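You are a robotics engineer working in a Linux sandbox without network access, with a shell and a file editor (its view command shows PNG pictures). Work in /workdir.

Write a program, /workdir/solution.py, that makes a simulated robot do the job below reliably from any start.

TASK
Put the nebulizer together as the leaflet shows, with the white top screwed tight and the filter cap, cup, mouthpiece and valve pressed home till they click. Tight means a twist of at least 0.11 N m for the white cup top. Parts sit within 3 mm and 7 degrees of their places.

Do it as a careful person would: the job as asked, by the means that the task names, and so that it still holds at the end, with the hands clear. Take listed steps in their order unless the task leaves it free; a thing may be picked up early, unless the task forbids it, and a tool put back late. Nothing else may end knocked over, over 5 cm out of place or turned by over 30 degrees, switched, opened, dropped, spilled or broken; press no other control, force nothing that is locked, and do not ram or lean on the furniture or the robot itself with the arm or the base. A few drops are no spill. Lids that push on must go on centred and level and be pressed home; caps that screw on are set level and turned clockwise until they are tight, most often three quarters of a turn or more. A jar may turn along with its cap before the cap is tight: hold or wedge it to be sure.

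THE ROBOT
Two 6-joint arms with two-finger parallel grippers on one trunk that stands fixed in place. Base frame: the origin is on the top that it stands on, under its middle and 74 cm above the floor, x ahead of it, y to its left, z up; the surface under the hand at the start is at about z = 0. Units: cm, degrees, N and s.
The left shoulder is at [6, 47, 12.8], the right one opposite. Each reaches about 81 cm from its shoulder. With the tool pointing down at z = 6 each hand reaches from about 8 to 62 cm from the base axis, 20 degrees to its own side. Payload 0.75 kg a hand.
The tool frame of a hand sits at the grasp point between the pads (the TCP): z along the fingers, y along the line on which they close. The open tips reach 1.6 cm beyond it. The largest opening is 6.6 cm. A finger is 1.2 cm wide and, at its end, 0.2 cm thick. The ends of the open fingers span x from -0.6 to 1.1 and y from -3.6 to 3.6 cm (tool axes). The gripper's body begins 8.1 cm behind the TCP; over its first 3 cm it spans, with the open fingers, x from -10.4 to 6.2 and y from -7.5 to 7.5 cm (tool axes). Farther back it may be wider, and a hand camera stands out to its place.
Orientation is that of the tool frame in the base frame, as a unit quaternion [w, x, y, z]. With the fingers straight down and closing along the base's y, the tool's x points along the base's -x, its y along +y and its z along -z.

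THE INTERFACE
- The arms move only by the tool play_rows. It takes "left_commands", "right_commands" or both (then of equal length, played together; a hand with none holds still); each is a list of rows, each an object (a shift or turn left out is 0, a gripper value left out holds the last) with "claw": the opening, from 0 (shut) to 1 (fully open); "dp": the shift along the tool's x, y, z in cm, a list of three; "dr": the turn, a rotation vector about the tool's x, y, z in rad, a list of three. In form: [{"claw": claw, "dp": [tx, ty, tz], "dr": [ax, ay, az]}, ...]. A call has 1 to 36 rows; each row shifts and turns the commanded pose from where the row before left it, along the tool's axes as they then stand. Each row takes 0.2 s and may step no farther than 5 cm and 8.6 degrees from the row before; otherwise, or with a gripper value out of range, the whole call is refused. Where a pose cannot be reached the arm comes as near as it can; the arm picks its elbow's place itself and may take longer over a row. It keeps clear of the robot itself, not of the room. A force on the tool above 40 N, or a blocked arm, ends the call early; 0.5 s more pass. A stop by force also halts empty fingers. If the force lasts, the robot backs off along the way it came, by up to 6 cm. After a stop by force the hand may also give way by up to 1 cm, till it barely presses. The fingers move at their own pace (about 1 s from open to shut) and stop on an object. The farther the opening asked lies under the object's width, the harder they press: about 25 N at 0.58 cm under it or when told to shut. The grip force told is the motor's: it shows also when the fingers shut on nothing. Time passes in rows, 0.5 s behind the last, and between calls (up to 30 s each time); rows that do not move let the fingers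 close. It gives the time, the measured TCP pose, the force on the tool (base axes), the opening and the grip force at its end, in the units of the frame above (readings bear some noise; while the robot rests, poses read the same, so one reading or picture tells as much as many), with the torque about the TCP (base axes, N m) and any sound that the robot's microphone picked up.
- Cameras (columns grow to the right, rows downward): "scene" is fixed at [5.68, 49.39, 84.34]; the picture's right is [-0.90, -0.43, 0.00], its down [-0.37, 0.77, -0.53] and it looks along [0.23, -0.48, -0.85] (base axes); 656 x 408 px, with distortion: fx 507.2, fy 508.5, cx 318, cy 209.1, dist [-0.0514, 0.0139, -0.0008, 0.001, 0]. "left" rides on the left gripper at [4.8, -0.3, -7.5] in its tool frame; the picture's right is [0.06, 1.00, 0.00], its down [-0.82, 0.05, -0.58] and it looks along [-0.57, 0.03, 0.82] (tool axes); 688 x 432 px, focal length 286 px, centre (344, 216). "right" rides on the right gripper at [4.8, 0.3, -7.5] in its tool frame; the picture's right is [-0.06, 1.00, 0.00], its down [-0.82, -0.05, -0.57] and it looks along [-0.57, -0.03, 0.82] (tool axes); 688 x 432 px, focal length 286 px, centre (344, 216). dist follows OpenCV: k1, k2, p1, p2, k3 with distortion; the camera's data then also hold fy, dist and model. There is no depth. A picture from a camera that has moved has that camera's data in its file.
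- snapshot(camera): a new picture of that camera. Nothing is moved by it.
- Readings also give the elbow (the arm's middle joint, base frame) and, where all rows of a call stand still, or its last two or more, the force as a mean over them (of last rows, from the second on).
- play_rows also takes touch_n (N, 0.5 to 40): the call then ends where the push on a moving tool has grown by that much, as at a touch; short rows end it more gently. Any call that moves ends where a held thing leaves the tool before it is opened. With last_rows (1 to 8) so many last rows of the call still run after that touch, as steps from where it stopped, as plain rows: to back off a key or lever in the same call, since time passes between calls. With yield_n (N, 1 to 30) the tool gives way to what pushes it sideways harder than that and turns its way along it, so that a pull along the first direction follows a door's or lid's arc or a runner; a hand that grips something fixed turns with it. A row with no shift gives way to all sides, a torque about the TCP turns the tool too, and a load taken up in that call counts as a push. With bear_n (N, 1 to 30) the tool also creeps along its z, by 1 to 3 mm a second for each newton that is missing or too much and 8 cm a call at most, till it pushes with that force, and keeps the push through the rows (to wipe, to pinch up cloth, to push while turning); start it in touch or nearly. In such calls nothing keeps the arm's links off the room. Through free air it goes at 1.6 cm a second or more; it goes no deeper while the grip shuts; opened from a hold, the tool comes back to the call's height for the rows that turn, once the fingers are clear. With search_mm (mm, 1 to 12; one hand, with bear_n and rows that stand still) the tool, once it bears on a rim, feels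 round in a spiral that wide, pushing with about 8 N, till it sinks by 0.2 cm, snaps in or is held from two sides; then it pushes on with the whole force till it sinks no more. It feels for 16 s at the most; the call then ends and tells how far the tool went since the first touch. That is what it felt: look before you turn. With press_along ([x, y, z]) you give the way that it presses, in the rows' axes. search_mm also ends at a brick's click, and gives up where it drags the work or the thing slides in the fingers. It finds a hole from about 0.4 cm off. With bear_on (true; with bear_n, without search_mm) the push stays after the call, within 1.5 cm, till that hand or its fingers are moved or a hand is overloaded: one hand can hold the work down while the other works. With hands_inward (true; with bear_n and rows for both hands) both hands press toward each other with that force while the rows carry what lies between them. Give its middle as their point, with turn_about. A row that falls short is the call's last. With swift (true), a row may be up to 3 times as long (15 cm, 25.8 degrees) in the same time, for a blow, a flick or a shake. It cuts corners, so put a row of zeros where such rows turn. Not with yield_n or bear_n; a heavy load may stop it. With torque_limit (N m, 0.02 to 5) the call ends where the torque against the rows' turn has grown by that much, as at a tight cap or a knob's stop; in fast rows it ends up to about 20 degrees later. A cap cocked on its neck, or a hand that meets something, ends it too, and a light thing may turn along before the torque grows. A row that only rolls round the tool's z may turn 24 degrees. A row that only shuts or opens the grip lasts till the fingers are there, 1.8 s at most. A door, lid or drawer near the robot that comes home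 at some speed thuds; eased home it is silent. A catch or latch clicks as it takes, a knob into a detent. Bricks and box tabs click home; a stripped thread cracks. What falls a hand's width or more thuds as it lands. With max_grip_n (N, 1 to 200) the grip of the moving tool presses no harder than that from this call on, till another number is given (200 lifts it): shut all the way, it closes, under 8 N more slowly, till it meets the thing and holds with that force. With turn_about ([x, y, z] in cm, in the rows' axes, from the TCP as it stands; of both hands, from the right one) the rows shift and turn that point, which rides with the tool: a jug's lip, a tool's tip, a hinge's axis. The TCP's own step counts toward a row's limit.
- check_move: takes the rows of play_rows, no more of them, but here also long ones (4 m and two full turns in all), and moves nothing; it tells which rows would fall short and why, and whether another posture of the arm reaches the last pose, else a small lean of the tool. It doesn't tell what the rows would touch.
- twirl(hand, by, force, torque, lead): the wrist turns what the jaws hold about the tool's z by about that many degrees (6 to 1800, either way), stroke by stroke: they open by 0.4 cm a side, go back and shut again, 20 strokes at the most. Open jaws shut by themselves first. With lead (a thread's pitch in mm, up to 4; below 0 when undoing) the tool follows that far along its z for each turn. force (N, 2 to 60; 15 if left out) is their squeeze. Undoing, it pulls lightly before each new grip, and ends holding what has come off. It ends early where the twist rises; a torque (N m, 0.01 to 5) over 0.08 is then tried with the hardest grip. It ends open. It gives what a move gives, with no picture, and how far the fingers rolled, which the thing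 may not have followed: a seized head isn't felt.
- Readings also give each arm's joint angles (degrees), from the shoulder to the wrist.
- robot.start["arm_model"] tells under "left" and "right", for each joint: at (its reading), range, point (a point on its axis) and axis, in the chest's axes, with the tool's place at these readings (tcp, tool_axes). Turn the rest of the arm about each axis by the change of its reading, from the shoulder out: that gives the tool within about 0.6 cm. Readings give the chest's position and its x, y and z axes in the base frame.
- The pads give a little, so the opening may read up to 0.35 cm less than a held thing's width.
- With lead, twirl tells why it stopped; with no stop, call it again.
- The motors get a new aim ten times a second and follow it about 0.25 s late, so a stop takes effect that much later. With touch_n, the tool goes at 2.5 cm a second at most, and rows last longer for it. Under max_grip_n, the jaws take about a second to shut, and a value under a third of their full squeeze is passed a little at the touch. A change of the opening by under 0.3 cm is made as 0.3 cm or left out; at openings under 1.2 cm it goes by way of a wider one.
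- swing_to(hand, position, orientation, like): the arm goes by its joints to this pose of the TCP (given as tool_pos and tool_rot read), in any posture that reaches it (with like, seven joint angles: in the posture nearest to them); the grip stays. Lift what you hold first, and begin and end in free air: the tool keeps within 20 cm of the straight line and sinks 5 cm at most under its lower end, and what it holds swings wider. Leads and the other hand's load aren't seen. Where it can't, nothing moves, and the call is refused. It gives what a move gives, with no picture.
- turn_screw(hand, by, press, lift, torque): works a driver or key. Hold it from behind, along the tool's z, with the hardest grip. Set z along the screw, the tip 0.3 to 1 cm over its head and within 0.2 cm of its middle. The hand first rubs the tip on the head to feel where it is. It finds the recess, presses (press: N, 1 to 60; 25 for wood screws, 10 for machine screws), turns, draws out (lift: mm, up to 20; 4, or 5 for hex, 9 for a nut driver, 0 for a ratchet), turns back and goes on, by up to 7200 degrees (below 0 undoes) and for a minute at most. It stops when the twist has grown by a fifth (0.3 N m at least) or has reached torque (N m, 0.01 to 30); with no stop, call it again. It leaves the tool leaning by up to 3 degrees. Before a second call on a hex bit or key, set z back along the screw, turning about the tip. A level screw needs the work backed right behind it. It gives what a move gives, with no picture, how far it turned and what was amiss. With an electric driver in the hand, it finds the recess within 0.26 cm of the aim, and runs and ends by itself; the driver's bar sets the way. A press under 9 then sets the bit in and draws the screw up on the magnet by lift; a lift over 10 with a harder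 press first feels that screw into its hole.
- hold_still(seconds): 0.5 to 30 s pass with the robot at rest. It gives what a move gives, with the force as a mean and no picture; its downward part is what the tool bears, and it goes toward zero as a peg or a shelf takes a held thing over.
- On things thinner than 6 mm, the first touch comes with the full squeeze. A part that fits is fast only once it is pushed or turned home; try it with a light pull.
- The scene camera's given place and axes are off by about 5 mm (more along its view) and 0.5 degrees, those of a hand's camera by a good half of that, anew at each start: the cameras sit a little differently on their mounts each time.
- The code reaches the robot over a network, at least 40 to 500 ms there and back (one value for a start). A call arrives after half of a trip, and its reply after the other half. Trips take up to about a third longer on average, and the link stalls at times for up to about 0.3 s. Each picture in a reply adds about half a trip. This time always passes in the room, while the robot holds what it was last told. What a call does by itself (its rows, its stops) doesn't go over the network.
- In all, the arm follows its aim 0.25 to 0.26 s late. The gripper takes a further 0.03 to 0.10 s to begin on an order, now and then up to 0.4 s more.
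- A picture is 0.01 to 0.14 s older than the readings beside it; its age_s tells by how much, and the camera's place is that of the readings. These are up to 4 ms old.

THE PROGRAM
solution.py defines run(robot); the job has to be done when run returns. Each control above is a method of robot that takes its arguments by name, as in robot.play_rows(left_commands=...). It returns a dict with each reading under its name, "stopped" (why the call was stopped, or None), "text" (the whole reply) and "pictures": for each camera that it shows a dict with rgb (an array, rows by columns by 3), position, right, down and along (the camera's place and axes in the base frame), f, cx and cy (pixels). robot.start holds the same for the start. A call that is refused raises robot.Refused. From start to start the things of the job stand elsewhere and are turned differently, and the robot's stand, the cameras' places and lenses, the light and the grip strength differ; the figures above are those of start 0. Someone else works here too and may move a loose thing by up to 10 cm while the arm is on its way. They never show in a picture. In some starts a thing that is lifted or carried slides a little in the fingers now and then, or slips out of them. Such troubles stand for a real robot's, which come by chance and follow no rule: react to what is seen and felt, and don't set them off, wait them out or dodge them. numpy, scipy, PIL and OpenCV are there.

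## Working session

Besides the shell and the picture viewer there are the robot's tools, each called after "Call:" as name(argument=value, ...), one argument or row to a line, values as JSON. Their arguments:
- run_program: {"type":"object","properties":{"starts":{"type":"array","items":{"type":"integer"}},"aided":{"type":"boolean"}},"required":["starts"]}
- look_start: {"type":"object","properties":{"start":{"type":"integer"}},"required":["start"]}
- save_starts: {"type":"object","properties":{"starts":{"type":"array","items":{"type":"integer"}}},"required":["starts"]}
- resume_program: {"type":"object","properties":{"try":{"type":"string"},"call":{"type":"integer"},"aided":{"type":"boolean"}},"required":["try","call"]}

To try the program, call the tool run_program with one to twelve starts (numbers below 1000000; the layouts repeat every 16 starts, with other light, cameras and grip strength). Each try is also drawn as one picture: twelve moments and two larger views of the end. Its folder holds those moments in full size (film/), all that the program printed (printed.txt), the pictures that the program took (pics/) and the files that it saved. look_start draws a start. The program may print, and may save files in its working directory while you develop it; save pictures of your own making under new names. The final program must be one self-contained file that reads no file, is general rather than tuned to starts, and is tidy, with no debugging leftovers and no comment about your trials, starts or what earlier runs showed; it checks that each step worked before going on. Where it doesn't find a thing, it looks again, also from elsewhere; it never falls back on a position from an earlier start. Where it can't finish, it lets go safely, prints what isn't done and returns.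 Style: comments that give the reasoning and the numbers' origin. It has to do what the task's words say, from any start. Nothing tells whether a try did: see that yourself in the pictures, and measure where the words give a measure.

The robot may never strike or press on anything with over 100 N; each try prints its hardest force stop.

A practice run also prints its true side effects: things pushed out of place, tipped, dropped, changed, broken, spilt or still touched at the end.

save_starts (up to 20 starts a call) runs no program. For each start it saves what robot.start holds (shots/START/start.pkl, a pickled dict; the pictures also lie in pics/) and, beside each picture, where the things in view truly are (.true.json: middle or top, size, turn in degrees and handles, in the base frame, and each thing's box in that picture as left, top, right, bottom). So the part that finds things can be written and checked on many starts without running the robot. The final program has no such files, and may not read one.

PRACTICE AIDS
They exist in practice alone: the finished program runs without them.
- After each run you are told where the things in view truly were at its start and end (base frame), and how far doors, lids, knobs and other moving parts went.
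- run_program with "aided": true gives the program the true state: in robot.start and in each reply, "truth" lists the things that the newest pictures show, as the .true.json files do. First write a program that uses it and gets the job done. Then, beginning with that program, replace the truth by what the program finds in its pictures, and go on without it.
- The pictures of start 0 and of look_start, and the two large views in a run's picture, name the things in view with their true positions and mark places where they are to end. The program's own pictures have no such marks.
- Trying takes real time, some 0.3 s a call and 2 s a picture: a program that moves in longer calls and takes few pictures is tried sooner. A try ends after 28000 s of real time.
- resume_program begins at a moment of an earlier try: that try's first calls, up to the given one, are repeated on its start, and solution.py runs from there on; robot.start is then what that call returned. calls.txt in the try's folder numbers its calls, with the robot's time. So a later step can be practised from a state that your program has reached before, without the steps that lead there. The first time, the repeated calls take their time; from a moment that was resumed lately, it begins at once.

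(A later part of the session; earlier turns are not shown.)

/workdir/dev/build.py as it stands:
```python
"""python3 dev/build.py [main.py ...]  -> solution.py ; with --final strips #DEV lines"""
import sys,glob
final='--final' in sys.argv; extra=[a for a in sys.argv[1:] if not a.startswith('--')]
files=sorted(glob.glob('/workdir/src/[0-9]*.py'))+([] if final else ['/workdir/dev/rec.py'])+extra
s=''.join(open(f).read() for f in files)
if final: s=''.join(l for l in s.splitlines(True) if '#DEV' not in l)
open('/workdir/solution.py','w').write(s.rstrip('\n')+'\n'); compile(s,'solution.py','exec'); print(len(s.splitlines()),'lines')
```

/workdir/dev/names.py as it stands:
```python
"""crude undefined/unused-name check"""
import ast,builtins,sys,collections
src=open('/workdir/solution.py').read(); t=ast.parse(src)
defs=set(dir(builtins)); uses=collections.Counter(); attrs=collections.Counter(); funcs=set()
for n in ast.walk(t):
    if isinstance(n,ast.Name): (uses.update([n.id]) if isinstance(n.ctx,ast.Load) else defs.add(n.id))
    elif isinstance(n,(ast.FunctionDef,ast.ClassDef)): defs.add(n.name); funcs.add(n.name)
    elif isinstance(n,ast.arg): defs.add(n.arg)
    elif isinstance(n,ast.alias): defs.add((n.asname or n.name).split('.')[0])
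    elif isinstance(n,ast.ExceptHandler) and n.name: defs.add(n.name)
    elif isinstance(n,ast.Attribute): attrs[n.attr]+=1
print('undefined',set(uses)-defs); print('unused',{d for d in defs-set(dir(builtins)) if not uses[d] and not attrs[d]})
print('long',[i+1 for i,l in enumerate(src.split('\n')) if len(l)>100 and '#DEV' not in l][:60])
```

```bash
cd /workdir; python3 dev/build.py --final && python3 dev/names.py; wc solution.py; sed -n 1,560p solution.py
```

```text
2003 lines
undefined set()
unused {'_', 'run'}
long []
 2003 11990 97622 solution.py
"""Puts the nebulizer together in the leaflet's order: air filter, filter cap, cup,
baffle, white top, mouthpiece and valve.

The parts fit with a millimetre or two of play, while the fingertips lie several
millimetres and degrees from where they are read. So the work goes by the hand cameras.
Models of the things are laid on the edges in each picture, and a Kalman filter learns
from these fits both where the things stand and how each arm's readings err. The same
pictures tell how a part lies in the fingers, and whether anything has been moved.

A part counts as home once the pictures show it on its seat and, if it has to be fast,
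its click was heard or its tight twist was felt. Till then the step is tried again from
wherever the part has got to.
"""

import copy
from collections import namedtuple
from contextlib import suppress
from functools import partial
from itertools import product

import cv2
import numpy as np
from scipy.spatial.transform import Rotation

UP = np.array([0.0, 0.0, 1.0])


# --------------------------------------------------------------------------
# Geometry. Poses are 4 x 4 matrices; lengths are in cm, angles in degrees.
# --------------------------------------------------------------------------

def shift(x, y, z):
    pose = np.eye(4)
    pose[:3, 3] = x, y, z
    return pose


def turn(axis, degrees):
    """A turn about "x", "y" or "z"."""
    i, j = {"x": (1, 2), "y": (2, 0), "z": (0, 1)}[axis]
    cos, sin = np.cos(np.radians(degrees)), np.sin(np.radians(degrees))
    pose = np.eye(4)
    pose[i, i], pose[i, j], pose[j, i], pose[j, j] = cos, -sin, sin, cos
    return pose


def inverse(pose):
    result = np.eye(4)
    result[:3, :3] = pose[:3, :3].T
    result[:3, 3] = -pose[:3, :3].T @ pose[:3, 3]
    return result


def carry(pose, points):
    return np.asarray(points, float) @ pose[:3, :3].T + pose[:3, 3]


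def nudged(pose, step):
    """The pose shifted by step[:3] and turned about its origin by step[3:]."""
    result = pose.copy()
    result[:3, :3] = Rotation.from_rotvec(step[3:], degrees=True).as_matrix() @ pose[:3, :3]
    result[:3, 3] += step[:3]
    return result


def step_between(first, second):
    """The step for which nudged(first, step) is second."""
    turned = Rotation.from_matrix(second[:3, :3] @ first[:3, :3].T)
    return np.r_[second[:3, 3] - first[:3, 3], turned.as_rotvec(degrees=True)]


def step_count(step, length, angle):
    """Into how many pieces a step must be cut to keep each under a length and an angle."""
    return int(max(np.linalg.norm(step[:3]) / length, np.linalg.norm(step[3:]) / angle)) + 1


def heading(vector):
    return float(np.degrees(np.arctan2(vector[1], vector[0])))


def tilt_of(pose):
    return float(np.degrees(np.arccos(np.clip(pose[2, 2], -1, 1))))


def wrapped(angle, period=360.0):
    return (angle + period / 2) % period - period / 2


def lattice(xs, ys, zs):
    return np.array([(x, y, z) for x in xs for y in ys for z in zs], float)


def unit(vectors):
    return vectors / (np.linalg.norm(vectors, axis=-1, keepdims=True) + 1e-12)


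# --------------------------------------------------------------------------
# Models of the things: the edges that they show and the solids that hide edges.
# --------------------------------------------------------------------------

# How an edge looks: a channel of View, and whether that channel is higher (1)
# or lower (-1) inside the edge than outside it; 0 allows either.
BRIGHT, DARK, EITHER = (0, 1), (0, -1), (0, 0)
BLUE, ORANGE, GREEN, GRAY = (1, 1), (1, -1), (2, 1), (3, 1)
WHITE, PALE = (4, 1), (4, 0)
SOLID = -1   # the inner radius of a tube that has no bore


def loop(radius, core, spacing):
    """Points and outward normals round a rectangle of half sizes `core`,
    grown by `radius`: a circle if the core is 0, a rectangle if the radius is."""
    points, normals = [], []
    for quarter in range(4):
        out, along = turn("z", 90 * quarter)[:3, :2].T
        depth, length = core if quarter % 2 == 0 else core[::-1]
        count = int(2 * length / spacing)
        for share in (np.arange(count) + 0.5) / max(count, 1):
            points.append(out * (depth + radius) + along * length * (2 * share - 1))
            normals.append(out)
        count = int(np.ceil(1.5 * radius / spacing))
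        for angle in (np.arange(count) + 0.5) / max(count, 1) * np.pi / 2:
            normal = out * np.cos(angle) + along * np.sin(angle)
            points.append(out * depth + along * length + normal * radius)
            normals.append(normal)
    return np.array(points), np.array(normals)


class Shape:
    """A thing in its own frame: origin in the middle of its foot, z up."""

    def __init__(self):
        self.edges, self.tubes, self.boxes = [], [], []

    def joined(self, other, offset=(0, 0, 0)):
        """One shape of this and another, which stands at `offset`."""
        offset = np.array(offset, float)

        def moved(seen_from, eye):
            points, *rest = seen_from(eye - offset)
            return points + offset, *rest
        shape = Shape()
        shape.edges = self.edges + [(partial(moved, edge), look) for edge, look in other.edges]
        shape.tubes = self.tubes + [
            (low + offset[2], high + offset[2], inner, outer, at + offset[:2])
            for low, high, inner, outer, at in other.tubes]
        shape.boxes = self.boxes + [(low + offset, high + offset) for low, high in other.boxes]
        return shape

    def rim(self, z, radius, look, side="all", at=(0, 0), core=(0, 0), hole=False,
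            spacing=0.16):
        """A level edge. It may count only where its wall faces the eye ("near")
        or faces away ("far"). A "crease" is a near edge whose wall is seen
        broadly enough to be told from the wall's other edge."""
        points, normals = loop(radius, core, spacing)
        points = points + (*at, z)
        normals = -normals if hole else normals
        tangents = np.cross(UP, normals)
        low, high = {"all": (-2, 2), "near": (0, 2), "far": (-2, 0), "crease": (0.17, 2)}[side]

        def seen_from(eye):
            facing = np.sum(unit(eye - points) * normals, 1)
            return points, tangents, normals, (facing > low) & (facing <= high)
        self.edges.append((seen_from, look))

    def line(self, first, last, outward, look, spacing=0.16):
        first, last = np.array(first, float), np.array(last, float)
        count = int(np.ceil(np.linalg.norm(last - first) / spacing))
        points = first + np.outer((np.arange(count) + 0.5) / count, last - first)
        fixed = (points, np.tile(unit(last - first), (count, 1)),
                 np.tile(np.array(outward, float), (count, 1)), np.ones(count, bool))
        self.edges.append((lambda eye: fixed, look))

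    def flanks(self, low, high, radius, look, at=(0, 0)):
        """The two outlines of an upright cylinder."""
        count = int(np.ceil((high - low) / 0.25))
        heights = np.tile(low + (np.arange(count) + 0.5) / count * (high - low), 2)

        def seen_from(eye):
            offset = eye[:2] - at
            distance = np.hypot(*offset)
            spread = np.arccos(radius / max(distance, radius))
            angles = np.arctan2(offset[1], offset[0]) + np.repeat([spread, -spread], count)
            normals = np.c_[np.cos(angles), np.sin(angles), np.zeros(2 * count)]
            points = normals * radius + (*at, 0) + np.outer(heights, UP)
            broad = distance > radius + 0.1 * abs(eye[2] - high)
            return points, np.tile(UP, (2 * count, 1)), normals, np.full(2 * count, broad)
        self.edges.append((seen_from, look))

    def shoulder(self, z, core, rounding, look, spacing):
        """The outline of a rounded upper edge whose middle line lies at z."""
        middles, outward = loop(0, core, spacing)
        tangents = np.cross(UP, outward)

        def seen_from(eye):
            level, height = np.sum((eye - middles) * outward, 1), eye[2] - z
            angle = np.arctan2(height, level) - np.arccos(
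                np.minimum(rounding / np.hypot(level, height), 1))
            normals = outward * np.cos(angle)[:, None] + np.outer(np.sin(angle), UP)
            return middles + z * UP + rounding * normals, tangents, normals, angle > 0.05
        self.edges.append((seen_from, look))

    def stub(self, root, end, look, count):
        """The outline of a convex stub between two rings of points."""
        middle, tangents = end.mean(0), unit(np.roll(end, -1, 0) - np.roll(end, 1, 0))
        outward = unit(end - middle)
        walls = np.cross(np.roll(end, -1, 0) - end, end - root)
        walls *= np.sign(walls[0] @ outward[0])
        face = unit(np.cross(outward[0], tangents[0]))
        face *= np.sign(face @ (end[0] - root[0]))
        shares = np.tile((np.arange(count) + 0.5) / count, 2)[:, None]

        def seen_from(eye):
            facing = np.sum((eye - end) * walls, 1) > 0
            change = facing.astype(int) - np.roll(facing, 1)
            at = np.repeat([change.argmax(), change.argmin()], count)
            return (np.r_[end, root[at] + shares * (end - root)[at]],
                    np.r_[tangents, unit(end - root)[at]], np.r_[outward + face, outward[at]],
                    np.r_[facing != ((eye - middle) @ face > 0), change[at] != 0])
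        self.edges.append((seen_from, look))

    def prism(self, ring, low, high, look):
        """The outline of an upright prism, from whichever side it is seen."""
        for end in (low, high):
            self.stub(ring + (low + high) / 2 * UP, ring + end * UP, look,
                      int((high - low) / 0.32) + 1)

    def tube(self, low, high, inner, outer, at=(0, 0)):
        self.tubes.append((low, high, inner, outer, np.array(at, float)))

    def box(self, low, high):
        self.boxes.append((np.array(low, float), np.array(high, float)))

    def outline(self, eye):
        """Points, tangents, outward normals, whether each counts, and its look."""
        pieces = [(*piece, np.tile(look, (len(piece[0]), 1)))
                  for piece, look in ((seen_from(eye), look) for seen_from, look in self.edges)]
        return [np.concatenate(column) for column in zip(*pieces)]

    def hides(self, eye, points, grow):
        """Which points lie behind the solids, these being grown by `grow`."""
        rays = eye - points + 1e-9
        hidden = np.zeros(len(points), bool)
        for low, high in self.boxes:
            ends = np.stack([(low - grow - points) / rays, (high + grow - points) / rays])
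            hidden |= np.maximum(ends.min(0).max(1), 0) < np.minimum(ends.max(0).min(1), 1)
        for low, high, inner, outer, at in self.tubes:
            ends = (np.array([[low - grow], [high + grow]]) - points[:, 2]) / rays[:, 2]
            enter, leave = np.maximum(ends.min(0), 0), np.minimum(ends.max(0), 1)
            flat, way = points[:, :2] - at, rays[:, :2]
            closest = np.clip(-np.sum(flat * way, 1) / np.sum(way * way, 1), enter, leave)
            shares = np.stack([closest, enter, leave])[..., None]
            radii = np.linalg.norm(flat + way * shares, axis=2)
            hidden |= (enter < leave) & (radii[0] < outer + grow) & (radii.max(0) > inner - grow)
        return hidden

    def hull(self):
        """Points on the solids' edges."""
        rings = [loop(outer, (0, 0), 0.3)[0] + (*at, z)
                 for low, high, _, outer, at in self.tubes for z in (low, high)]
        return np.concatenate(rings + [lattice(*zip(low, high)) for low, high in self.boxes])

    def distance(self, points):
        """How far the nearest of the points is from the solids."""
        gaps = [np.maximum(low - points, points - high) for low, high in self.boxes]
        for low, high, inner, outer, at in self.tubes:
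            polar = np.c_[np.linalg.norm(points[:, :2] - at, axis=1), points[:, 2]]
            gaps.append(np.maximum((inner, low) - polar, polar - (outer, high)))
        return min((np.linalg.norm(np.maximum(gap, 0), axis=1).min() for gap in gaps), default=99.0)


# All sizes below were measured by laying these models on close pictures of the things.

# The finger on the tool's +y side, with its pad at y = 0: its outline as the hand's
# camera sees it, from the root of the pad over the tip to the back of the knuckle.
FINGER_OUTLINE = np.array([
    (-3.85, 1.01, -9.0), (-0.18, 0.03, 1.6), (0.79, 0.03, 1.6), (0.79, 0.16, 1.6),
    (1.57, 1.7, -2.0), (1.75, 2.0, -3.2), (1.75, 9.0, -3.2), (1.75, 9.0, -9.0)])
DECK = 7.81        # the compressor's top
TRAY_FLOOR = 0.38


def fingers_shape(width):
    shape = Shape()
    for side in (1, -1):
        root, far, near, outer, back = (FINGER_OUTLINE[:5] + (0, width / 2, 0)) * (1, side, 1)
        shape.line(far, (far + root) / 2, (0, -side, 0), DARK)
        shape.line(far, near, UP, DARK, spacing=0.08)
        shape.line(outer, back, (1, 0, 0), DARK)
    return shape


def compressor_shape():
    shape = Shape()
    # The white housing on its blue base.
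    shape.shoulder(DECK - 1.06, (7.42, 5.42), 1.06, BRIGHT, 0.29)
    shape.rim(0.65, 0.5, BLUE, "crease", core=(7.97, 5.98), spacing=0.47)
    shape.box((-7.42, -5.42, 0), (7.42, 5.42, DECK))
    shape.box((-8.38, -6.38, 0.75), (8.38, 6.38, DECK - 1.06))
    # The cup's square socket, bevelled inside, with the air outlet in its middle.
    x, outer, inner, top = 3.5, 1.845, 1.45, 9.08
    square = partial(shape.rim, radius=0, at=(x, 0), spacing=0.17)
    square(top, look=DARK, side="far", core=(outer, outer))
    square(top, look=BRIGHT, side="crease", core=(outer, outer))
    square(DECK, look=DARK, side="near", core=(outer, outer))
    square(top - 0.2, look=DARK, side="far", core=(inner, inner), hole=True)
    square(DECK, look=DARK, side="near", core=(inner, inner), hole=True)
    shape.rim(DECK, 0.37, DARK, at=(x, 0), spacing=0.1)
    for side in (-1, 1):
        for face, height in ((inner, top - 0.2), (inner + 0.15, top)):
            low, high = sorted((side * face, side * outer))
            shape.box((x + low, -outer, DECK), (x + high, outer, height))
            shape.box((x - outer, low, DECK), (x + outer, high, height))
    # The filter's round socket, bevelled too.
    at, outer, inner, top = (-4.5, 0), 1.29, 0.96, 8.68
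    shape.rim(top, outer, DARK, "far", at)
    shape.rim(top, outer, BRIGHT, "crease", at)
    shape.rim(DECK, outer, DARK, "near", at)
    shape.rim(top - 0.2, inner, DARK, "far", at, hole=True)
    shape.rim(DECK, inner, DARK, "near", at, hole=True)
    shape.tube(DECK, top - 0.2, inner, outer, at)
    shape.tube(DECK, top, inner + 0.12, outer, at)
    # The upright strokes of the word FILTER.
    for stroke in (-6.3, -5.61, -5.23, -4.44, -3.9, -3.2):
        for side in (-1, 1):
            edge = stroke + 0.075 * side
            shape.line((edge, -3.35, DECK), (edge, -2.65, DECK), (side, 0, 0), DARK)
    return shape


def tray_shape():
    shape = Shape()
    shape.rim(1.02, 1.25, GRAY, "far", core=(7.235, 7.235), spacing=0.3)
    shape.rim(0.37, 1.25, GRAY, "near", core=(7.19, 7.19), spacing=0.3)
    for low, high in ((-8.4, -8.1), (8.1, 8.4)):
        shape.box((low, -8.1, 0), (high, 8.1, 1.02))
        shape.box((-8.1, low, 0), (8.1, high, 1.02))
    return shape


def peg_shape():
    shape = Shape()
    shape.tube(0, 1.6, SOLID, 1.05)
    return shape


def leaflet_shape():
    """Its origin lies under its lower edge; the sheet leans back by 30 degrees."""
    shape = Shape()
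    shape.line((-21, 0, 0.45), (21, 0, 0.45), -UP, WHITE, 0.6)
    for side in (-1, 1):
        shape.line((side * 21, 0, 0.45), (side * 21, 14.9, 26.4), (side, 0, 0), WHITE, 0.6)
    for z in range(2, 27, 3):
        shape.box((-20.8, 0.575 * z - 1, 0), (20.8, 19.2, z))
    return shape


def filter_shape():
    shape = Shape()
    shape.rim(2.0, 0.905, BRIGHT, "near", spacing=0.1)
    shape.rim(2.0, 0.905, EITHER, "far", spacing=0.1)
    shape.rim(0, 0.905, EITHER, "crease")
    shape.flanks(0, 2.0, 0.905, EITHER)
    shape.tube(0, 2.0, SOLID, 0.905)
    return shape


def squeezed_filter_shape(width, across):
    """Between the fingers the felt is oval, and it lies in the hand's shadow."""
    shape = Shape()
    oval = loop(0.9, (0, 0), 0.1)[0]
    oval -= max(1 - width / 1.8, 0) * np.outer(oval @ across, across)
    shape.stub(oval + UP, oval + 2 * UP, EITHER, 4)
    shape.stub(oval + UP, oval, EITHER, 4)
    shape.tube(0, 2.0, SOLID, 0.6)
    return shape


def cap_shape():
    shape = Shape()
    shape.rim(2.3, 1.645, BLUE, "far")
    shape.rim(2.3, 1.645, EITHER, "crease")
    shape.rim(0.04, 1.645, BLUE, "near")
    shape.flanks(0.04, 2.3, 1.645, BLUE)
    shape.tube(0.04, 2.3, SOLID, 1.645)
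    return shape


def cup_shape():
    shape = Shape()
    shape.rim(5.77, 2.08, BRIGHT, "far")
    shape.rim(5.77, 1.89, BRIGHT, hole=True)
    shape.rim(1.94, 2.09, EITHER, "crease")
    shape.flanks(1.94, 4.77, 2.09, EITHER)
    shape.tube(1.94, 5.77, 1.89, 2.09)
    shape.tube(1.94, 2.14, SOLID, 2.09)
    shape.box((-1.28, -1.28, 0), (1.28, 1.28, 1.94))
    return shape


def foot_shape():
    """The bevels of the cup's square foot, which shine through its clear plastic."""
    shape = Shape()
    shape.rim(0.03, 0, BRIGHT, "near", core=(1.36, 1.36), spacing=0.08)
    for corner in lattice((-1.33, 1.33), (-1.33, 1.33), [0]):
        shape.line(corner, corner + 1.8 * UP, np.cross(UP, corner), BRIGHT, 0.08)
    shape.box((-1.21, -1.21, 0), (1.21, 1.21, 2))
    shape.tube(1.85, 5.8, SOLID, 2.25)
    return shape


def baffle_shape():
    shape = Shape()
    shape.rim(0.05, 1.19, GREEN, "near")
    shape.rim(0.25, 1.19, GREEN, "far")
    shape.rim(4.9, 0.57, GREEN, spacing=0.1)
    shape.flanks(3.0, 4.9, 0.57, GREEN)
    shape.tube(0.05, 0.25, SOLID, 1.19)
    shape.tube(0, 3.0, SOLID, 0.7)
    shape.tube(0, 4.9, SOLID, 0.57)
    return shape


def top_shape():
    shape = Shape()
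    shape.rim(1.4, 2.5, EITHER)
    shape.rim(0, 2.5, EITHER, "crease")
    shape.rim(3.4, 0.858, BRIGHT, hole=True, spacing=0.1)
    shape.tube(0, 1.4, SOLID, 2.5)
    shape.tube(0, 3.4, 0.858, 1.05)
    return shape


def spout_shape(look=EITHER):
    shape = Shape()
    circle = loop(1, (0, 0), 0.15)[0][:, [0, 2, 1]]
    shape.stub(circle * (0.93, 0, 0.59) + (0, -1.2, 2.92),
               circle * (1.17, 0, 0.69) + (0, -4.22, 2.92), look, 16)
    shape.box((-0.85, -4.0, 2.72), (0.85, -1.2, 3.12))
    shape.box((-0.45, -4.0, 2.42), (0.45, -1.2, 3.42))
    return shape


def mouthpiece_shape():
    """Its tube alone; the spout is joined to it."""
    shape = Shape()
    shape.rim(4.5, 1.42, EITHER)
    shape.rim(4.5, 1.215, BRIGHT, hole=True)
    shape.rim(0, 1.42, EITHER, "crease")
    shape.flanks(0, 4.5, 1.42, EITHER)
    shape.tube(0, 4.5, 1.215, 1.42)
    return shape


def valve_shape():
    shape = Shape()
    shape.rim(1.7, 1.494, ORANGE, "far")
    shape.rim(0.72, 1.494, ORANGE, "near")
    shape.flanks(0.72, 1.7, 1.494, ORANGE)
    shape.rim(1.85, 0.82, BLUE)   # a white disc
    shape.tube(0.72, 1.7, SOLID, 1.494)
    return shape


def fallen_shape(name):
    """A part's outline from any side. The edges above are those that light from
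    overhead draws on a standing part, and are of no use once it has toppled."""
    look, drums = {   # each drum: its two heights and its radius
        "filter": (PALE, [(0, 2.0, 0.9)]),
        "cap": (BLUE, [(0.04, 2.35, 1.645)]),
        "cup": (PALE, [(1.95, 5.77, 2.12)]),
        "baffle": (GREEN, [(0.03, 0.27, 1.19), (0.27, 3.0, 0.68), (3.0, 4.9, 0.57)]),
        "top": (PALE, [(0, 1.4, 2.5), (1.4, 3.4, 1.1)]),
        "mouthpiece": (PALE, [(0, 4.5, 1.42)]),
        "valve": (ORANGE, [(0, 0.65, 1.0), (0.65, 1.7, 1.49)]),
    }[name]
    shape = spout_shape(look) if name == "mouthpiece" else Shape()
    for low, high, radius in drums:
        shape.prism(loop(radius, (0, 0), 0.15)[0], low, high, look)
        shape.tube(low, high, SOLID, radius)
    if name == "cup":
        shape.prism(loop(0.2, (1.2, 1.2), 0.15)[0], 0, 1.4, look)
        shape.box((-1.3, -1.3, 0), (1.3, 1.3, 1.95))
    if name == "cap":   # its hollow tells it from one that stands the right way up
        shape.rim(0.04, 1.33, BRIGHT, hole=True, spacing=0.09)
    if name == "valve":
        shape.rim(1.85, 0.82, BLUE)
    return shape


# seat: the part's final place on the compressor.   proud: how far above it the part
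# rests before it is pressed or screwed home.   entry: how far it sinks to come to rest.
# period: the turn after which it fits again (0: it is round).
# pinch, width, grip: the height and width at which it is held, and how hard (N).
# enough: the share of its edges that a picture must confirm.
Part = namedtuple("Part", "shape seat proud entry height period pinch width grip enough")

PARTS = {   # in the leaflet's order
    "filter": Part(filter_shape(), (-4.5, 0, 7.8), 0, 0.9, 2.0, 0, 1.3, 1.8, 6, 0.7),
    "cap": Part(cap_shape(), (-4.5, 0, 7.8), 0.1, 1.9, 2.45, 0, 0.9, 3.3, 25, 0.7),
    "cup": Part(cup_shape(), (3.5, 0, 7.8), 0.1, 1.2, 5.8, 90, 4.0, 4.2, 25, 0.55),
    "baffle": Part(baffle_shape(), (3.5, 0, 9.8), 0, 3.8, 5.0, 0, 3.9, 1.2, 20, 0.6),
    "top": Part(top_shape(), (3.5, 0, 12.5), 0.6, 1.8, 3.4, 0, 0.6, 5.0, 20, 0.7),
    "mouthpiece": Part(mouthpiece_shape().joined(spout_shape()),
                       (3.5, 0, 13.95), 0.45, 1.5, 4.5, 360, 2.8, 2.85, 25, 0.6),
    "valve": Part(valve_shape(), (3.5, 0, 17.75), 0.4, 0.3, 1.85, 0, 0.9, 3.0, 25, 0.7),
}

# The parts that click: the opening at which the fingertips press on them, and how
# deep the tapered tips then stand in an open rim.
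CLICKING = {"cap": (1.3, 0), "cup": (2.8, 0.7), "mouthpiece": (2.25, 0), "valve": (1.3, 0)}

# How a dropped part can come to lie: the tilt of its axis, and its turn about that axis.
FALLS = {
    "filter": [(90, 0)],
    "cap": [(90, 0), (180, 0)],
    "cup": [(77, 0), (90, 45), (180, 0)],
    "baffle": [(97, 0)],
    "top": [(90, 0), (125, 0)],
    "mouthpiece": [(90, 86), (90, -86), (38, 0), (162, 0), (180, 0)],
    "valve": [(55, 0), (90, 0), (180, 0)],
}

# The heights along its axis at which a fallen part can be taken, the best one first.
HOLDS = {"filter": (1.3, 0.7), "cap": (1.1, 1.9, 0.5), "cup": (4.0, 5.2, 2.6), "baffle": (3.9, 2.2),
         "top": (1.1, 0.4), "mouthpiece": (2.8, 4.25, 1.0), "valve": (1.1,)}

FURNITURE = {"compressor": compressor_shape(), "leaflet": leaflet_shape(),
             "left tray": tray_shape(), "right tray": tray_shape()}


# --------------------------------------------------------------------------
# Seeing: models are laid on the edges in a picture.
# --------------------------------------------------------------------------

class Body:
    """A shape at a pose."""

    def __init__(self, shape, pose):
        self.shape, self.pose = shape, pose

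    def hull(self):
        return carry(self.pose, self.shape.hull())

    def distance(self, points):
        return self.shape.distance(carry(inverse(self.pose), points))

    def resting(self, level):
        """Its pose, raised or lowered till its lowest point is at that level."""
        return shift(0, 0, level - self.hull()[:, 2].min()) @ self.pose


def sample(image, pixels):
    """Bilinear values of an image at an array (n, m, 2) of columns and rows."""
    return cv2.remap(image, pixels.astype(np.float32), None, cv2.INTER_LINEAR,
                     borderMode=cv2.BORDER_CONSTANT)


class View:
    """A hand camera's picture, and the pose that the camera is thought to have."""
```

```bash
cd /workdir; sed -n 560,1170p solution.py
```

```text
    FAINT = 2.5   # grey levels per pixel; the grain stays below this after smoothing
    BURNT = 247   # grey level from which on the cameras clip
    GLARE = 0.35  # px by which blur and overexposure may move an edge

    def __init__(self, picture, pose):
        self.rgb = picture["rgb"]
        self.focal, self.centre = picture["f"], np.array([picture["cx"], picture["cy"]]) - 0.5
        self.pose = pose
        self.held = []     # what the hand holds in front of the camera
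        self.shares = {}   # for each thing in sight, the share of its edges that is confirmed
        red, green, blue = cv2.split(cv2.GaussianBlur(self.rgb.astype(np.float32), (0, 0), 0.8))
        # The fourth channel is a ratio, so that shadows on the table make no edge in it.
        # In the fifth, even the shaded side of white plastic stands out from the wood.
        self.channels = np.dstack([(red + green + blue) / 3, blue - red, green - (red + blue) / 2,
                                   100 * np.log((blue + 8) / (red + 8)), blue])
        self.free = np.zeros(self.rgb.shape[:2], np.float32)
        self.free[3:-3, 3:-3] = 1

    def project(self, points):
        local = carry(inverse(self.pose), points)
        depth = np.maximum(local[..., 2:], 0.1)
        return self.centre + self.focal * local[..., :2] / depth

    def edges_of(self, body, others=()):
        """The body's edge points that should be in sight: places, pixels, outward
        directions in the picture, pixels moved outward per cm, and looks."""
        eye = self.pose[:3, 3]
        own_eye = carry(inverse(body.pose), eye)
        points, tangents, normals, seen, looks = body.shape.outline(own_eye)
        seen = seen & ~body.shape.hides(own_eye, points, -0.02)
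        points = carry(body.pose, points)
        for other in others:
            if other is not body:
                back = inverse(other.pose)
                seen &= ~other.shape.hides(carry(back, eye), carry(back, points), 0.12)
        pixels = self.project(points)
        depth = (points - eye) @ self.pose[:3, 2]
        seen &= (depth > 1) & (sample(self.free, pixels[None])[0] > 0.99)
        points, pixels, depth, looks = points[seen], pixels[seen], depth[seen], looks[seen]
        # An edge moves in the picture only as it leaves its plane through the eye.
        plane = np.cross(points - eye, tangents[seen] @ body.pose[:3, :3].T)
        plane *= np.sign(np.sum(plane * (normals[seen] @ body.pose[:3, :3].T), 1))[:, None]
        outward = plane @ self.pose[:3, :2]
        length = np.linalg.norm(outward, axis=1, keepdims=True) + 1e-9
        return points, pixels, outward / length, plane / length * self.focal / depth[:, None], looks

    def match(self, pixels, outward, looks, reach):
        """How far outward (px) the picture has such an edge, and a weight (0: none)."""
        if not len(pixels):
            return np.zeros(0), np.zeros(0)
        offsets = np.arange(-reach - 1, reach + 1.01, 0.5)
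        line = pixels[:, None] + outward[:, None] * offsets[:, None]
        rows = np.arange(len(pixels))
        values = sample(self.channels, line)[rows, :, looks[:, 0]]
        fall = values[:, :-2] - values[:, 2:]
        fall = np.where(looks[:, 1:] == 0, np.abs(fall), fall * looks[:, 1:])
        before, middle, after = fall[:, :-2], fall[:, 1:-1], fall[:, 2:]
        peak = (middle >= before) & (middle > after) & (middle > self.FAINT)
        peak &= sample(self.free, line)[:, 2:-2] > 0.99
        offsets = offsets[2:-2]
        merit = peak * np.sqrt(np.abs(middle)) * np.exp(-0.7 * (offsets / reach) ** 2)
        best = merit.argmax(1)
        before, middle, after = before[rows, best], middle[rows, best], after[rows, best]
        fine = 0.25 * (after - before) / np.maximum(2 * middle - before - after, 1e-6)
        weight = peak[rows, best] * np.clip(middle / (3 * self.FAINT), 0, 1)
        return np.where(weight > 0, offsets[best] + fine, 0), weight

    def agreement(self, body, others=(), within=1.2):
        """The share of the body's edge points in sight that the picture confirms,
        and their number."""
        _, pixels, outward, _, looks = self.edges_of(body, others)
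        distance, weight = self.match(pixels, outward, looks, 2)
        found = (weight > 0) & (np.abs(distance) < within)
        if not found.any():
            return 0.0, 0
        # Where the picture is burnt out, white on white can make no edge.
        burnt = sample(self.channels, pixels[None])[0, :, 0] > self.BURNT
        excused = burnt & np.isin(looks[:, 0], (0, 4)) & (looks[:, 1] >= 0)
        return found.sum() / max(np.sum(found | ~excused), len(found) / 2), found.sum()

    def hide_fingers(self, tool, width):
        """Takes the fingers, with a margin, out of what counts as seen."""
        covered = np.zeros(self.free.shape, np.uint8)
        for side in (1, -1):
            corners = (FINGER_OUTLINE + (0, width / 2, 0)) * (1, side, 1)
            pixels = self.project(carry(tool, corners))
            cv2.fillPoly(covered, [np.round(pixels).astype(np.int32)], 1)
        self.free[cv2.dilate(covered, np.ones((7, 7), np.uint8)) > 0] = 0

    def fit(self, body, doubt, others=()):
        """Moves the body till its edges lie on the picture's.

        `doubt` is the covariance of its present pose, as a step. Each round looks for
        edges within a shrinking reach and takes a robust least-squares step. A seventh
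        unknown takes up the glare by which bright areas spread into dark ones.
        Returns the information (inverse covariance) that the edges gave."""
        root = np.diag(np.full(7, self.GLARE))
        root[:6, :6] = np.linalg.cholesky(doubt + 1e-10 * np.eye(6))
        first, moved = body.pose, np.zeros(7)
        reach, last_rounds = None, 2
        while last_rounds:
            points, pixels, outward, gain, looks = self.edges_of(body, others)
            if len(points) < 8:
                return np.zeros((6, 6))
            lever = points - body.pose[:3, 3]
            slopes = np.c_[gain, np.radians(np.cross(lever, gain)), looks[:, 1]]
            rows = slopes @ root
            reach = (min(2.5 * np.median(np.linalg.norm(rows, axis=1)) + 2, 14)
                     if reach is None else max(0.68 * reach, 2))
            last_rounds -= reach == 2
            distances, weights = self.match(pixels, outward, looks, reach)
            distances = distances - rows[:, 6] * moved[6]
            step = np.zeros(7)
            for scale in np.geomspace(reach, max(reach / 5, 0.45), 6):
                # Neighbours along an edge err alike, so each counts for little.
                trust = 0.4 * weights / (1 + ((distances - rows @ step) / scale) ** 2)
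                step = np.linalg.solve((rows.T * trust) @ rows + np.eye(7),
                                       (rows.T * trust) @ distances - moved)
            moved += step
            body.pose = nudged(first, root[:6] @ moved)
        full = (slopes.T * trust) @ slopes
        return full[:6, :6] - np.outer(full[6, :6], full[6, :6]) / (full[6, 6] + self.GLARE ** -2)

    def contrasts(self, body, weights, others=()):
        """For each edge point, a weighted sum of the light just inside, on and just
        outside it, squashed to -1..1 so that no single strong edge prevails."""
        _, pixels, across, _, _ = self.edges_of(body, others)
        if not len(pixels):
            return np.zeros(1)
        light = sample(self.channels, pixels[:, None] + across[:, None] * [[-1.7], [0], [1.7]])
        return np.tanh(light[..., 0] @ weights / 8)

    def likely_poses(self, shape, stances, middle, half, grid, blur, others=()):
        """The poses at which the shape's edges meet the picture's, best first, out of
        `stances` shifted over a level grid (cm) that reaches `half` round `middle`."""
        soft = cv2.GaussianBlur(self.channels, (0, 0), blur)
        cells = 14   # a tile of so many grid cells is seen from nearly one direction
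        tiles = int(np.ceil(2 * half / (cells * grid)))
        ticks = (np.arange(cells) - (cells - 1) / 2) * grid
        offsets = lattice(ticks, ticks, [0])
        ticks = (np.arange(tiles) - (tiles - 1) / 2) * cells * grid
        scored = []
        for tile in lattice(ticks, ticks, [0]) + middle:
            for stance in stances:
                body = Body(shape, shift(*tile) @ stance)
                points, _, outward, _, looks = self.edges_of(body, others)
                if len(points) < 25:
                    continue
                some = np.linspace(0, len(points) - 1, min(len(points), 130)).astype(int)
                pixels = self.project(points[some, None] + offsets)
                across = outward[some, None] * blur
                fall = sample(soft, pixels - across) - sample(soft, pixels + across)
                fall, sign = fall[np.arange(len(some)), :, looks[some, 0]], looks[some, 1:]
                fall = np.where(sign == 0, np.abs(fall) - self.FAINT, fall * sign)
                score = np.mean(np.tanh(fall / 12) * sample(self.free, pixels), axis=0)
                scored.append((score.max() * len(points) ** 0.5,
                               shift(*offsets[score.argmax()]) @ body.pose))
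        return [pose for _, pose in sorted(scored, key=lambda entry: -entry[0])]


# --------------------------------------------------------------------------
# The arms.
# --------------------------------------------------------------------------

PINCH = np.array([0.25, 0.0, 1.5])   # where the fingertips hold a thing, in the tool's frame
WIDEST = 6.6
# Points on the gripper's body and the wrist, from the robot's description.
PALM = np.r_[lattice(np.linspace(-10.4, 6.2, 8), np.linspace(-7.5, 7.5, 7), (-8.1, -11.5)),
             lattice((-4, 0, 4), (-4, 0, 4), (-15, -19, -23))]


class Trouble(Exception):
    """A step did not go as it should."""


class OutOfReach(Trouble):
    """No hand can get there; nothing has moved."""


class Hopeless(Trouble):
    """Trying again would not help."""


def camera_pose(picture):
    pose = shift(*picture["position"])
    axes = np.transpose([picture["right"], picture["down"], picture["along"]])
    pose[:3, :3] = Rotation.from_matrix(axes).as_matrix()
    return pose


class Load(Body):
    """A part in the fingers, in the tool's frame. It is to go on its seat turned by `yaw`."""

    def __init__(self, name, shape, pose, yaw):
        super().__init__(shape, pose)
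        self.name, self.yaw = name, yaw
        self.settled = pose   # where it lay after it last slid
        self.refusals = 0


class Arm:
    """One arm. Poses given to it and taken from it are true ones: `errors`, which
    the World keeps up to date from the pictures, tell how they differ from readings."""

    # Standard deviations of the errors, from the robot's description: six joint
    # offsets, the sag of six joints under the hand's weight, the shoulder's place,
    # the camera's step on its mount, and a step of the tool that these leave over.
    ERRORS = np.r_[0.7, 0.8, 0.8, 2.5, 2.5, 2.5, 0.01, 0.6, 0.8, 0.5, 0.8, 0.01, 0.6, 0.3, 0.15,
                   0.3, 0.3, 0.3, 0.3, 0.3, 0.3, 0.025, 0.025, 0.025, 0.08, 0.08, 0.1]
    MOUNT, REST = slice(15, 21), slice(21, 27)
    # Degrees by which friction keeps each joint behind its command, unloaded and for each
    # unit of burden: a little under the true dead band, so that no move overshoots.
    FRICTION = np.array([[0.1, 0.55, 0.37, 0.15, 0.25, 0.2], [0, 0.38, 0, 0, 0, 0]])
    STIFFNESS = np.array([43, 265, 227, 10, 45, 10])   # N m per rad

    def __init__(self, robot, side):
        self.robot, self.side = robot, side
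        model = robot.start["arm_model"][side]
        joints = [0, 1, 3, 4, 5, 6]   # the third of the seven listed is rigid
        points = np.array(model["point"])[joints] + robot.start["chest position"]
        tool = shift(*np.add(model["tcp"], robot.start["chest position"]))
        tool[:3, :3] = Rotation.from_matrix(np.transpose(model["tool_axes"])).as_matrix()
        self.limits = np.array(model["range"])[joints] + (2, -2)
        self.mirror = np.sign(model["axis"][0][2])
        self.shoulder = points[1]
        links = np.diff([points[1], points[2], points[4], tool[:3, 3]], axis=0)
        self.upper, self.fore, self.hand = np.linalg.norm(links, axis=1)
        self.crank = np.degrees(np.arccos(links[0, 2] / self.upper)) * np.sign(
            links[0, :2] @ links[1, :2]) - model["at"][1]
        self.mount = inverse(tool) @ camera_pose(robot.start["pictures"][side])
        self.errors = np.zeros(len(self.ERRORS))
        self.load = None
        self.fence = None        # a thing too tall to pass over
        self.clicked = False     # whether the part in work was heard to click home
        self.read(robot.start)
        self.aim = self.joints   # the joints' command
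        self.lag = np.zeros(6)   # by how much it leads them against friction

    def chain(self, joints):
        """The tool's pose by the readings, and each joint's axis and a point on it."""
        swung = shift(*self.shoulder) @ turn("z", self.mirror * joints[0])
        elbow = swung @ turn("y", joints[1] + self.crank) @ shift(0, 0, self.upper)
        wrist = (elbow @ turn("y", joints[2] - self.crank - 90) @ shift(self.fore, 0, 0)
                 @ turn("x", self.mirror * joints[3]))
        tool = (wrist @ turn("y", joints[4] + 90) @ turn("z", self.mirror * joints[5])
                @ shift(0, 0, self.hand))
        axes = np.array([self.mirror * UP, swung[:3, 1], swung[:3, 1], self.mirror * wrist[:3, 0],
                         wrist[:3, 1], self.mirror * tool[:3, 2]])
        return tool, axes, np.array([swung, swung, elbow, wrist, wrist, wrist])[:, :3, 3]

    def unchain(self, tool):
        """The joints that read as this tool pose; the elbow is straight if it is too far."""
        wrist = tool[:3, 3] - self.hand * tool[:3, 2] - self.shoulder
        span = min(np.linalg.norm(wrist), self.upper + self.fore - 1e-6)
        lean = np.degrees(np.arctan2(np.hypot(wrist[0], wrist[1]), wrist[2]))
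        links = np.array([self.upper, self.fore])
        cosines = (links ** 2 + span ** 2 - links[::-1] ** 2) / (2 * links * span)
        at_shoulder, at_wrist = np.degrees(np.arccos(np.clip(cosines, -1, 1)))
        second = lean - at_shoulder - self.crank
        forearm = turn("z", heading(wrist)) @ turn("y", lean + at_wrist - 90)
        local = forearm[:3, :3].T @ tool[:3, :3]
        return np.array([
            self.mirror * heading(wrist), second, lean + at_wrist - second,
            self.mirror * heading((-local[2, 2], local[1, 2])),
            np.degrees(np.arccos(np.clip(local[0, 2], -1, 1))),
            self.mirror * heading((-local[0, 0], local[0, 1]))])

    def burden(self, joints):
        """Each joint's lever on the hand's weight, which acts some 12 cm behind the TCP,
        in units of a usual 50 cm."""
        tool, axes, points = self.chain(joints)
        return -np.cross(axes, carry(tool, (0, 0, -12)) - points)[:, 2] / 50
< truncated lines 274-329 >
...) @ self.chain(aim)[0])
            count = step_count(step, 4.5, 8)   # a row may step 5 cm and 8.6 degrees
            poses = [nudged(np.eye(4), step * k / count) for k in range(count + 1)]
            for here, there in zip(poses, poses[1:]):
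                row = step_between(np.eye(4), inverse(here) @ there)
                rows.append({"dp": row[:3].tolist(), "dr": np.radians(row[3:]).tolist()})
            self.aim = aim
        rows += [{}] * rest
        for first in range(0, len(rows), 36):
            stopped = self.play(rows[first:first + 36])
            if stopped:   # the robot then takes the measured pose as its command
                self.aim, self.lag = self.joints, np.zeros(6)
                break
        if self.load and (self.width < 0.5 * PARTS[self.load.name].width
                          or "left the tool" in (stopped or "")):
            name, self.load = self.load.name, None
            raise Trouble(f"the {name} slipped out of the fingers")
        return stopped

    def follow(self, path, free=True, push=0):
        """Takes the joints along a path, bearing down with `push` N. The command leads each
        joint by its friction. In free air, where the joints came to rest tells where the
        command stands, which the robot does not report."""
        if free:
            self.aim = self.aim + 0.6 * (self.joints + self.lag - self.aim)
        aims, before, wound = [], self.joints, np.degrees(self.winding()[0] @ UP) * -push
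        for joints in path:
            friction = self.FRICTION[0] + self.FRICTION[1] * np.abs(self.burden(joints))
            self.lag = np.clip(self.lag + 6 * (joints - before), -friction, friction)
            aims.append(joints + self.lag + wound)
            before = joints
        if self.send(aims):
            raise Trouble(f"the {self.side} hand met something")

    def line(self, first, last, pace):
        """Joints along the straight line between two poses, `pace` cm apart at most.
        Where a joint is at the end of its range, the tool leaves the line a little."""
        step = step_between(first, last)
        count = step_count(step, pace, 5)
        return [np.clip(self.joints_for(nudged(first, step * k / count)), *self.limits.T)
                for k in range(1, count + 1)]

    def move(self, pose, pace=1.0, **options):
        if not self.can_hold(self.joints_for(pose), bend=3, spare=-1):
            raise OutOfReach(f"the {self.side} arm cannot reach far enough")
        self.follow(self.line(self.tool, pose, pace), **options)

    def line_up(self, pose):
        """Friction leaves each move off by up to a millimetre or two, by chance. So the
        move is repeated till the tool has come to rest within 0.6 mm sideways."""
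        for _ in range(3):
            if np.hypot(*step_between(pose, self.tool)[:2]) > 0.06:
                self.move(pose)

    def rise(self, height):
        above = self.raised(self.tool, self.tool[2, 3] + height)
        self.follow(self.line(self.tool, above, 0.8), free=False)

    def raised(self, pose, height=0.0):
        """The pose at that height or above, drawn in as far as the arm's length
        and the fence ask."""
        pose = shift(0, 0, max(height - pose[2, 3], 0)) @ pose
        inward = shift(*unit((self.shoulder - pose[:3, 3]) * (1, 1, 0)))
        for _ in range(20):
            fenced = self.fence and self.fence.distance(carry(pose, PALM)) < 0.8
            if self.joints_for(pose)[2] - self.crank > 20 and not fenced:
                break
            pose = inward @ pose
        return pose

    def travel(self, pose, height):
        """Rises, swings over joint by joint, which keeps each in its range, and sinks."""
        first, last = self.raised(self.tool, height), self.raised(pose, height)
        start, end = self.joints_for(first), self.joints_for(last)
        stations = [self.tool, first]
        for joints in np.linspace(start, end, int(np.abs(end - start).max() / 15) + 2)[1:]:
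            stations.append(self.raised(self.true_tool(joints, self.errors), height))
        stations.append(pose)
        self.follow([joints for here, there in zip(stations, stations[1:])
                     for joints in self.line(here, there, 2.2)])

    def bear_down(self, most, deepest):
        """Presses down harder and harder, till a click is heard, the force is `most` N
        or the fingertips have sunk by `deepest` cm, and eases off again.

        A command that merely lay lower would bend the soft wrist aside. So each joint
        is wound up by its share of a downward force, and of a level force that undoes
        most of the fingertips' drift. The winding also tells the force more steadily
        than the motors do, though friction takes up to 12 N of it."""
        start, clicked = carry(self.tool, PINCH), self.clicked
        for _ in range(most // 3 + 8):
            winding, levers = self.winding()
            give = levers.T @ winding   # cm per N
            wound = np.radians(self.aim - self.joints - self.lag)
            force = -np.linalg.solve(give, wound @ levers)[2]
            *drift, rise = carry(self.tool, PINCH) - start
            if (self.clicked != clicked or force > most or -rise > deepest
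                    or self.reply[self.side + "_force"][2] > 36):   # the robot stops at 40 N
                break
            back = np.linalg.solve(give[:2, :2], drift) * -0.8
            down = 3.5 * max(1 - np.dot(drift, drift) / 0.25 ** 2, 0)
            more = np.degrees(winding @ np.r_[back, -down])
            if self.send([self.aim + more / 2, self.aim + more], rest=2):
                break
        self.relax()

    def relax(self):
        """Brings the command back to where the joints are."""
        self.lag = np.zeros(6)
        self.send(np.linspace(self.aim, self.joints, 4)[1:])

    def jaws(self, width, **options):
        self.play([{"claw": float(np.clip(width / WIDEST, 0, 1))}, {}], **options)


# --------------------------------------------------------------------------
# What is known: one Kalman filter over the arms' errors and the things' poses.
# --------------------------------------------------------------------------

def spread(*deviations):
    return np.diag(np.square(deviations))


# One way in which a thing may show: a shape, its poses on a level floor, the grid (cm) and
# blur (px) with which it is sought, how many of the poses so found are worth fitting, how far
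# they may be from the true one, and whether the thing may be propped up at any angle.
Guise = namedtuple("Guise", "shape stances grid blur count deviations propped")

# The share and the number of a thing's edge points that a picture confirms, the squared
# deviations by which the fit moved it, and the arguments for World.update.
Sighting = namedtuple("Sighting", "share found surprise evidence")


class World:
    def __init__(self, robot, arms, names):
        self.robot, self.arms = robot, arms
        self.things = {}
        self.bases = {}      # for a thing that stands on another, that other
        self.reserved = {}   # for a lost thing, the room in which it may still be
        self.slots, size = {}, 0   # where each arm's and each thing's unknowns lie
        for key in [*arms, *names]:
            length = len(Arm.ERRORS) if key in arms else 6
            self.slots[key] = np.arange(size, size + length)
            size += length
        self.doubt = np.zeros((size, size))
        for arm in arms:
            self.renew(self.slots[arm], Arm.ERRORS)

    def renew(self, slots, deviations):
        """Makes these unknowns independent of all that was seen so far."""
        self.doubt[slots, :] = 0
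        self.doubt[:, slots] = 0
        self.doubt[slots, slots] = np.square(deviations)

    def put(self, name, body, deviations, base=None):
        """Enters a thing. If it stands on another, it shares the doubt about that one."""
        self.things[name], self.bases[name] = body, base
        self.renew(self.slots[name], deviations)
        if base:
            link = np.eye(len(self.doubt))
            link[np.ix_(self.slots[name], self.slots[base])] = self.lever(base, name)
            self.doubt = link @ self.doubt @ link.T

    def loosen(self, name, deviations):
        """Allows for the thing having been moved, along with what stands on it."""
        link = np.zeros((len(self.doubt), 6))
        for other in self.things:
            if name in (other, self.bases[other]):
                link[self.slots[other]] = self.lever(name, other)
        self.doubt += link @ spread(*deviations) @ link.T

    def lever(self, first, second):
        return lever_of((self.things[second].pose - self.things[first].pose)[:3, 3])

    def clearance(self, points, skip=()):
        return min((body.distance(points)
                    for name, body in [*self.things.items(), *self.reserved.items()]
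                    if name not in skip), default=99.0)

    def view(self, arm):
        picture = self.robot.snapshot(camera=arm.side)["pictures"][arm.side]
        arm.joints = arm.unchain(camera_pose(picture) @ inverse(arm.mount))
        arm.errors[Arm.REST] = 0
        self.renew(self.slots[arm][Arm.REST], Arm.ERRORS[Arm.REST])
        view = View(picture, arm.true_camera(arm.errors))
        view.hide_fingers(arm.tool, arm.width)
        if arm.load:
            view.held.append(Body(arm.load.shape, arm.tool @ arm.load.pose))
        return view

    def update(self, slopes, doubt, step, information):
        """Takes in a fit that moved a pose by `step` under the prior `doubt`;
        `slopes` tells how that pose depends on the unknowns."""
        cross = self.doubt @ slopes.T
        change = cross @ np.linalg.solve(doubt, step)
        learnt = np.linalg.solve(np.eye(6) + information @ doubt, information)
        self.doubt -= cross @ learnt @ cross.T
        self.doubt = (self.doubt + self.doubt.T) / 2
        for arm in self.arms:
            arm.errors += change[self.slots[arm]]
        for name, thing in self.things.items():
            thing.pose = nudged(thing.pose, change[self.slots[name]])

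    def find_mount(self, arm, picture):
        """Finds how the camera sits on the hand from the fingers in its picture."""
        view = View(picture, nudged(arm.mount, arm.errors[Arm.MOUNT]))
        # The fingers are nearly black; capping the brightness blanks other edges.
        light = view.channels[..., 0]
        np.minimum(light, 0.6 * np.percentile(light, 75), out=light)
        slopes = np.zeros((6, len(self.doubt)))
        slopes[:, self.slots[arm][Arm.MOUNT]] = -lever_of(-view.pose[:3, 3])
        doubt = slopes @ self.doubt @ slopes.T + spread(0.02, 0.02, 0.04, 0.15, 0.15, 0.15)
        shape, fits = fingers_shape(arm.width), []
        stances = [shift(0, 0, z) for z in (-0.6, -0.3, 0, 0.3, 0.6)]
        for start in view.likely_poses(shape, stances, (0, 0, 0), 1, 0.15, 4)[:3]:
            fingers = Body(shape, start)
            information = view.fit(fingers, doubt)
            fits.append((view.agreement(fingers)[0], fingers.pose, information))
        share, pose, information = max(fits, key=lambda fit: fit[0], default=(0, None, None))
        if share > 0.75:
            self.update(slopes, doubt, step_between(np.eye(4), pose), information)

    def prior(self, arm, view, name):
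        """How the thing's apparent pose in the view depends on the unknowns, and its
        covariance. The models' own faults add to that, more so from far away."""
        camera = np.transpose([step_between(view.pose, arm.true_camera(arm.errors + 0.01 * one))
                               for one in np.eye(len(arm.errors))]) / 0.01
        away = self.things[name].pose[:3, 3] - view.pose[:3, 3]
        slopes = np.zeros((6, len(self.doubt)))
        slopes[:, self.slots[name]] = np.eye(6)
        slopes[:, self.slots[arm]] = -lever_of(away) @ camera
        faults = spread(0.015, 0.015, 0.03, 0.15, 0.15, 0.1) * max(away @ away / 15 ** 2, 1) ** 1.5
        return slopes, slopes @ self.doubt @ slopes.T + faults

    def compare(self, arm, view, name):
        """Fits the thing where it is expected; None if too little of it is in sight."""
        thing = self.things[name]
        others = [*(body for body in self.things.values() if body is not thing), *view.held]
        if len(view.edges_of(thing, others)[0]) < 30:
            return None
        slopes, doubt = self.prior(arm, view, name)
        seen = Body(thing.shape, thing.pose)
        information = view.fit(seen, doubt, others)
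        step = step_between(thing.pose, seen.pose)
        surprise = step @ np.linalg.solve(doubt, step)   # 40 is far beyond chance
        share, found = view.agreement(seen, others) if surprise < 40 else (0.0, 0)
        return Sighting(share, found, surprise, (slopes, doubt, step, information))

    def observe(self, arm, view, name, enough):
        """Takes in a good fit. Returns the share of the thing's edges that the picture
        confirms, or None if too little of it is in sight."""
        sighting = self.compare(arm, view, name)
        if sighting and sighting.share >= enough:
            self.update(*sighting.evidence)
            view.pose = arm.true_camera(arm.errors)
        return sighting and sighting.share

    def check(self, arm, view, name, enough):
        """Like observe. But if that makes for a clearly good fit, it allows for the thing
        having been nudged, or for the hand being farther off than the arm's errors say.
        The other things in the picture then tell which it was."""
        share = self.observe(arm, view, name, enough)
        if share is not None and share < enough:
            doubt, rest = self.doubt.copy(), self.slots[arm][Arm.REST]
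            self.doubt[rest, rest] += np.square([0.3, 0.3, 0.15, 0.3, 0.3, 0.5])
            self.loosen(name, (0.3, 0.3, 0.05, 0.3, 0.3, 3))
            again = self.observe(arm, view, name, enough + 0.2) or 0
            if again >= enough + 0.2:
                return again
            self.doubt = doubt
        return share

    def search(self, arm, view, name, haunts, enough):
        """Looks for a thing that is not known yet, and takes in the best fit. Each haunt is
        a guise, and the middle and half width of a level square. Returns whether it is found."""
        others, fits = [*self.things.values(), *view.held], []
        for guise, middle, half in haunts:
            for start in view.likely_poses(guise.shape, guise.stances, middle, half,
                                           guise.grid, guise.blur, others)[:guise.count]:
                body = Body(guise.shape, start)
                for _ in range(2 * guise.propped):   # each fit can turn it by some 10 degrees
                    lever = lever_of(body.pose[:3, 3] - body.hull().mean(0))
                    view.fit(body, lever @ spread(*guise.deviations) @ lever.T, others)
```

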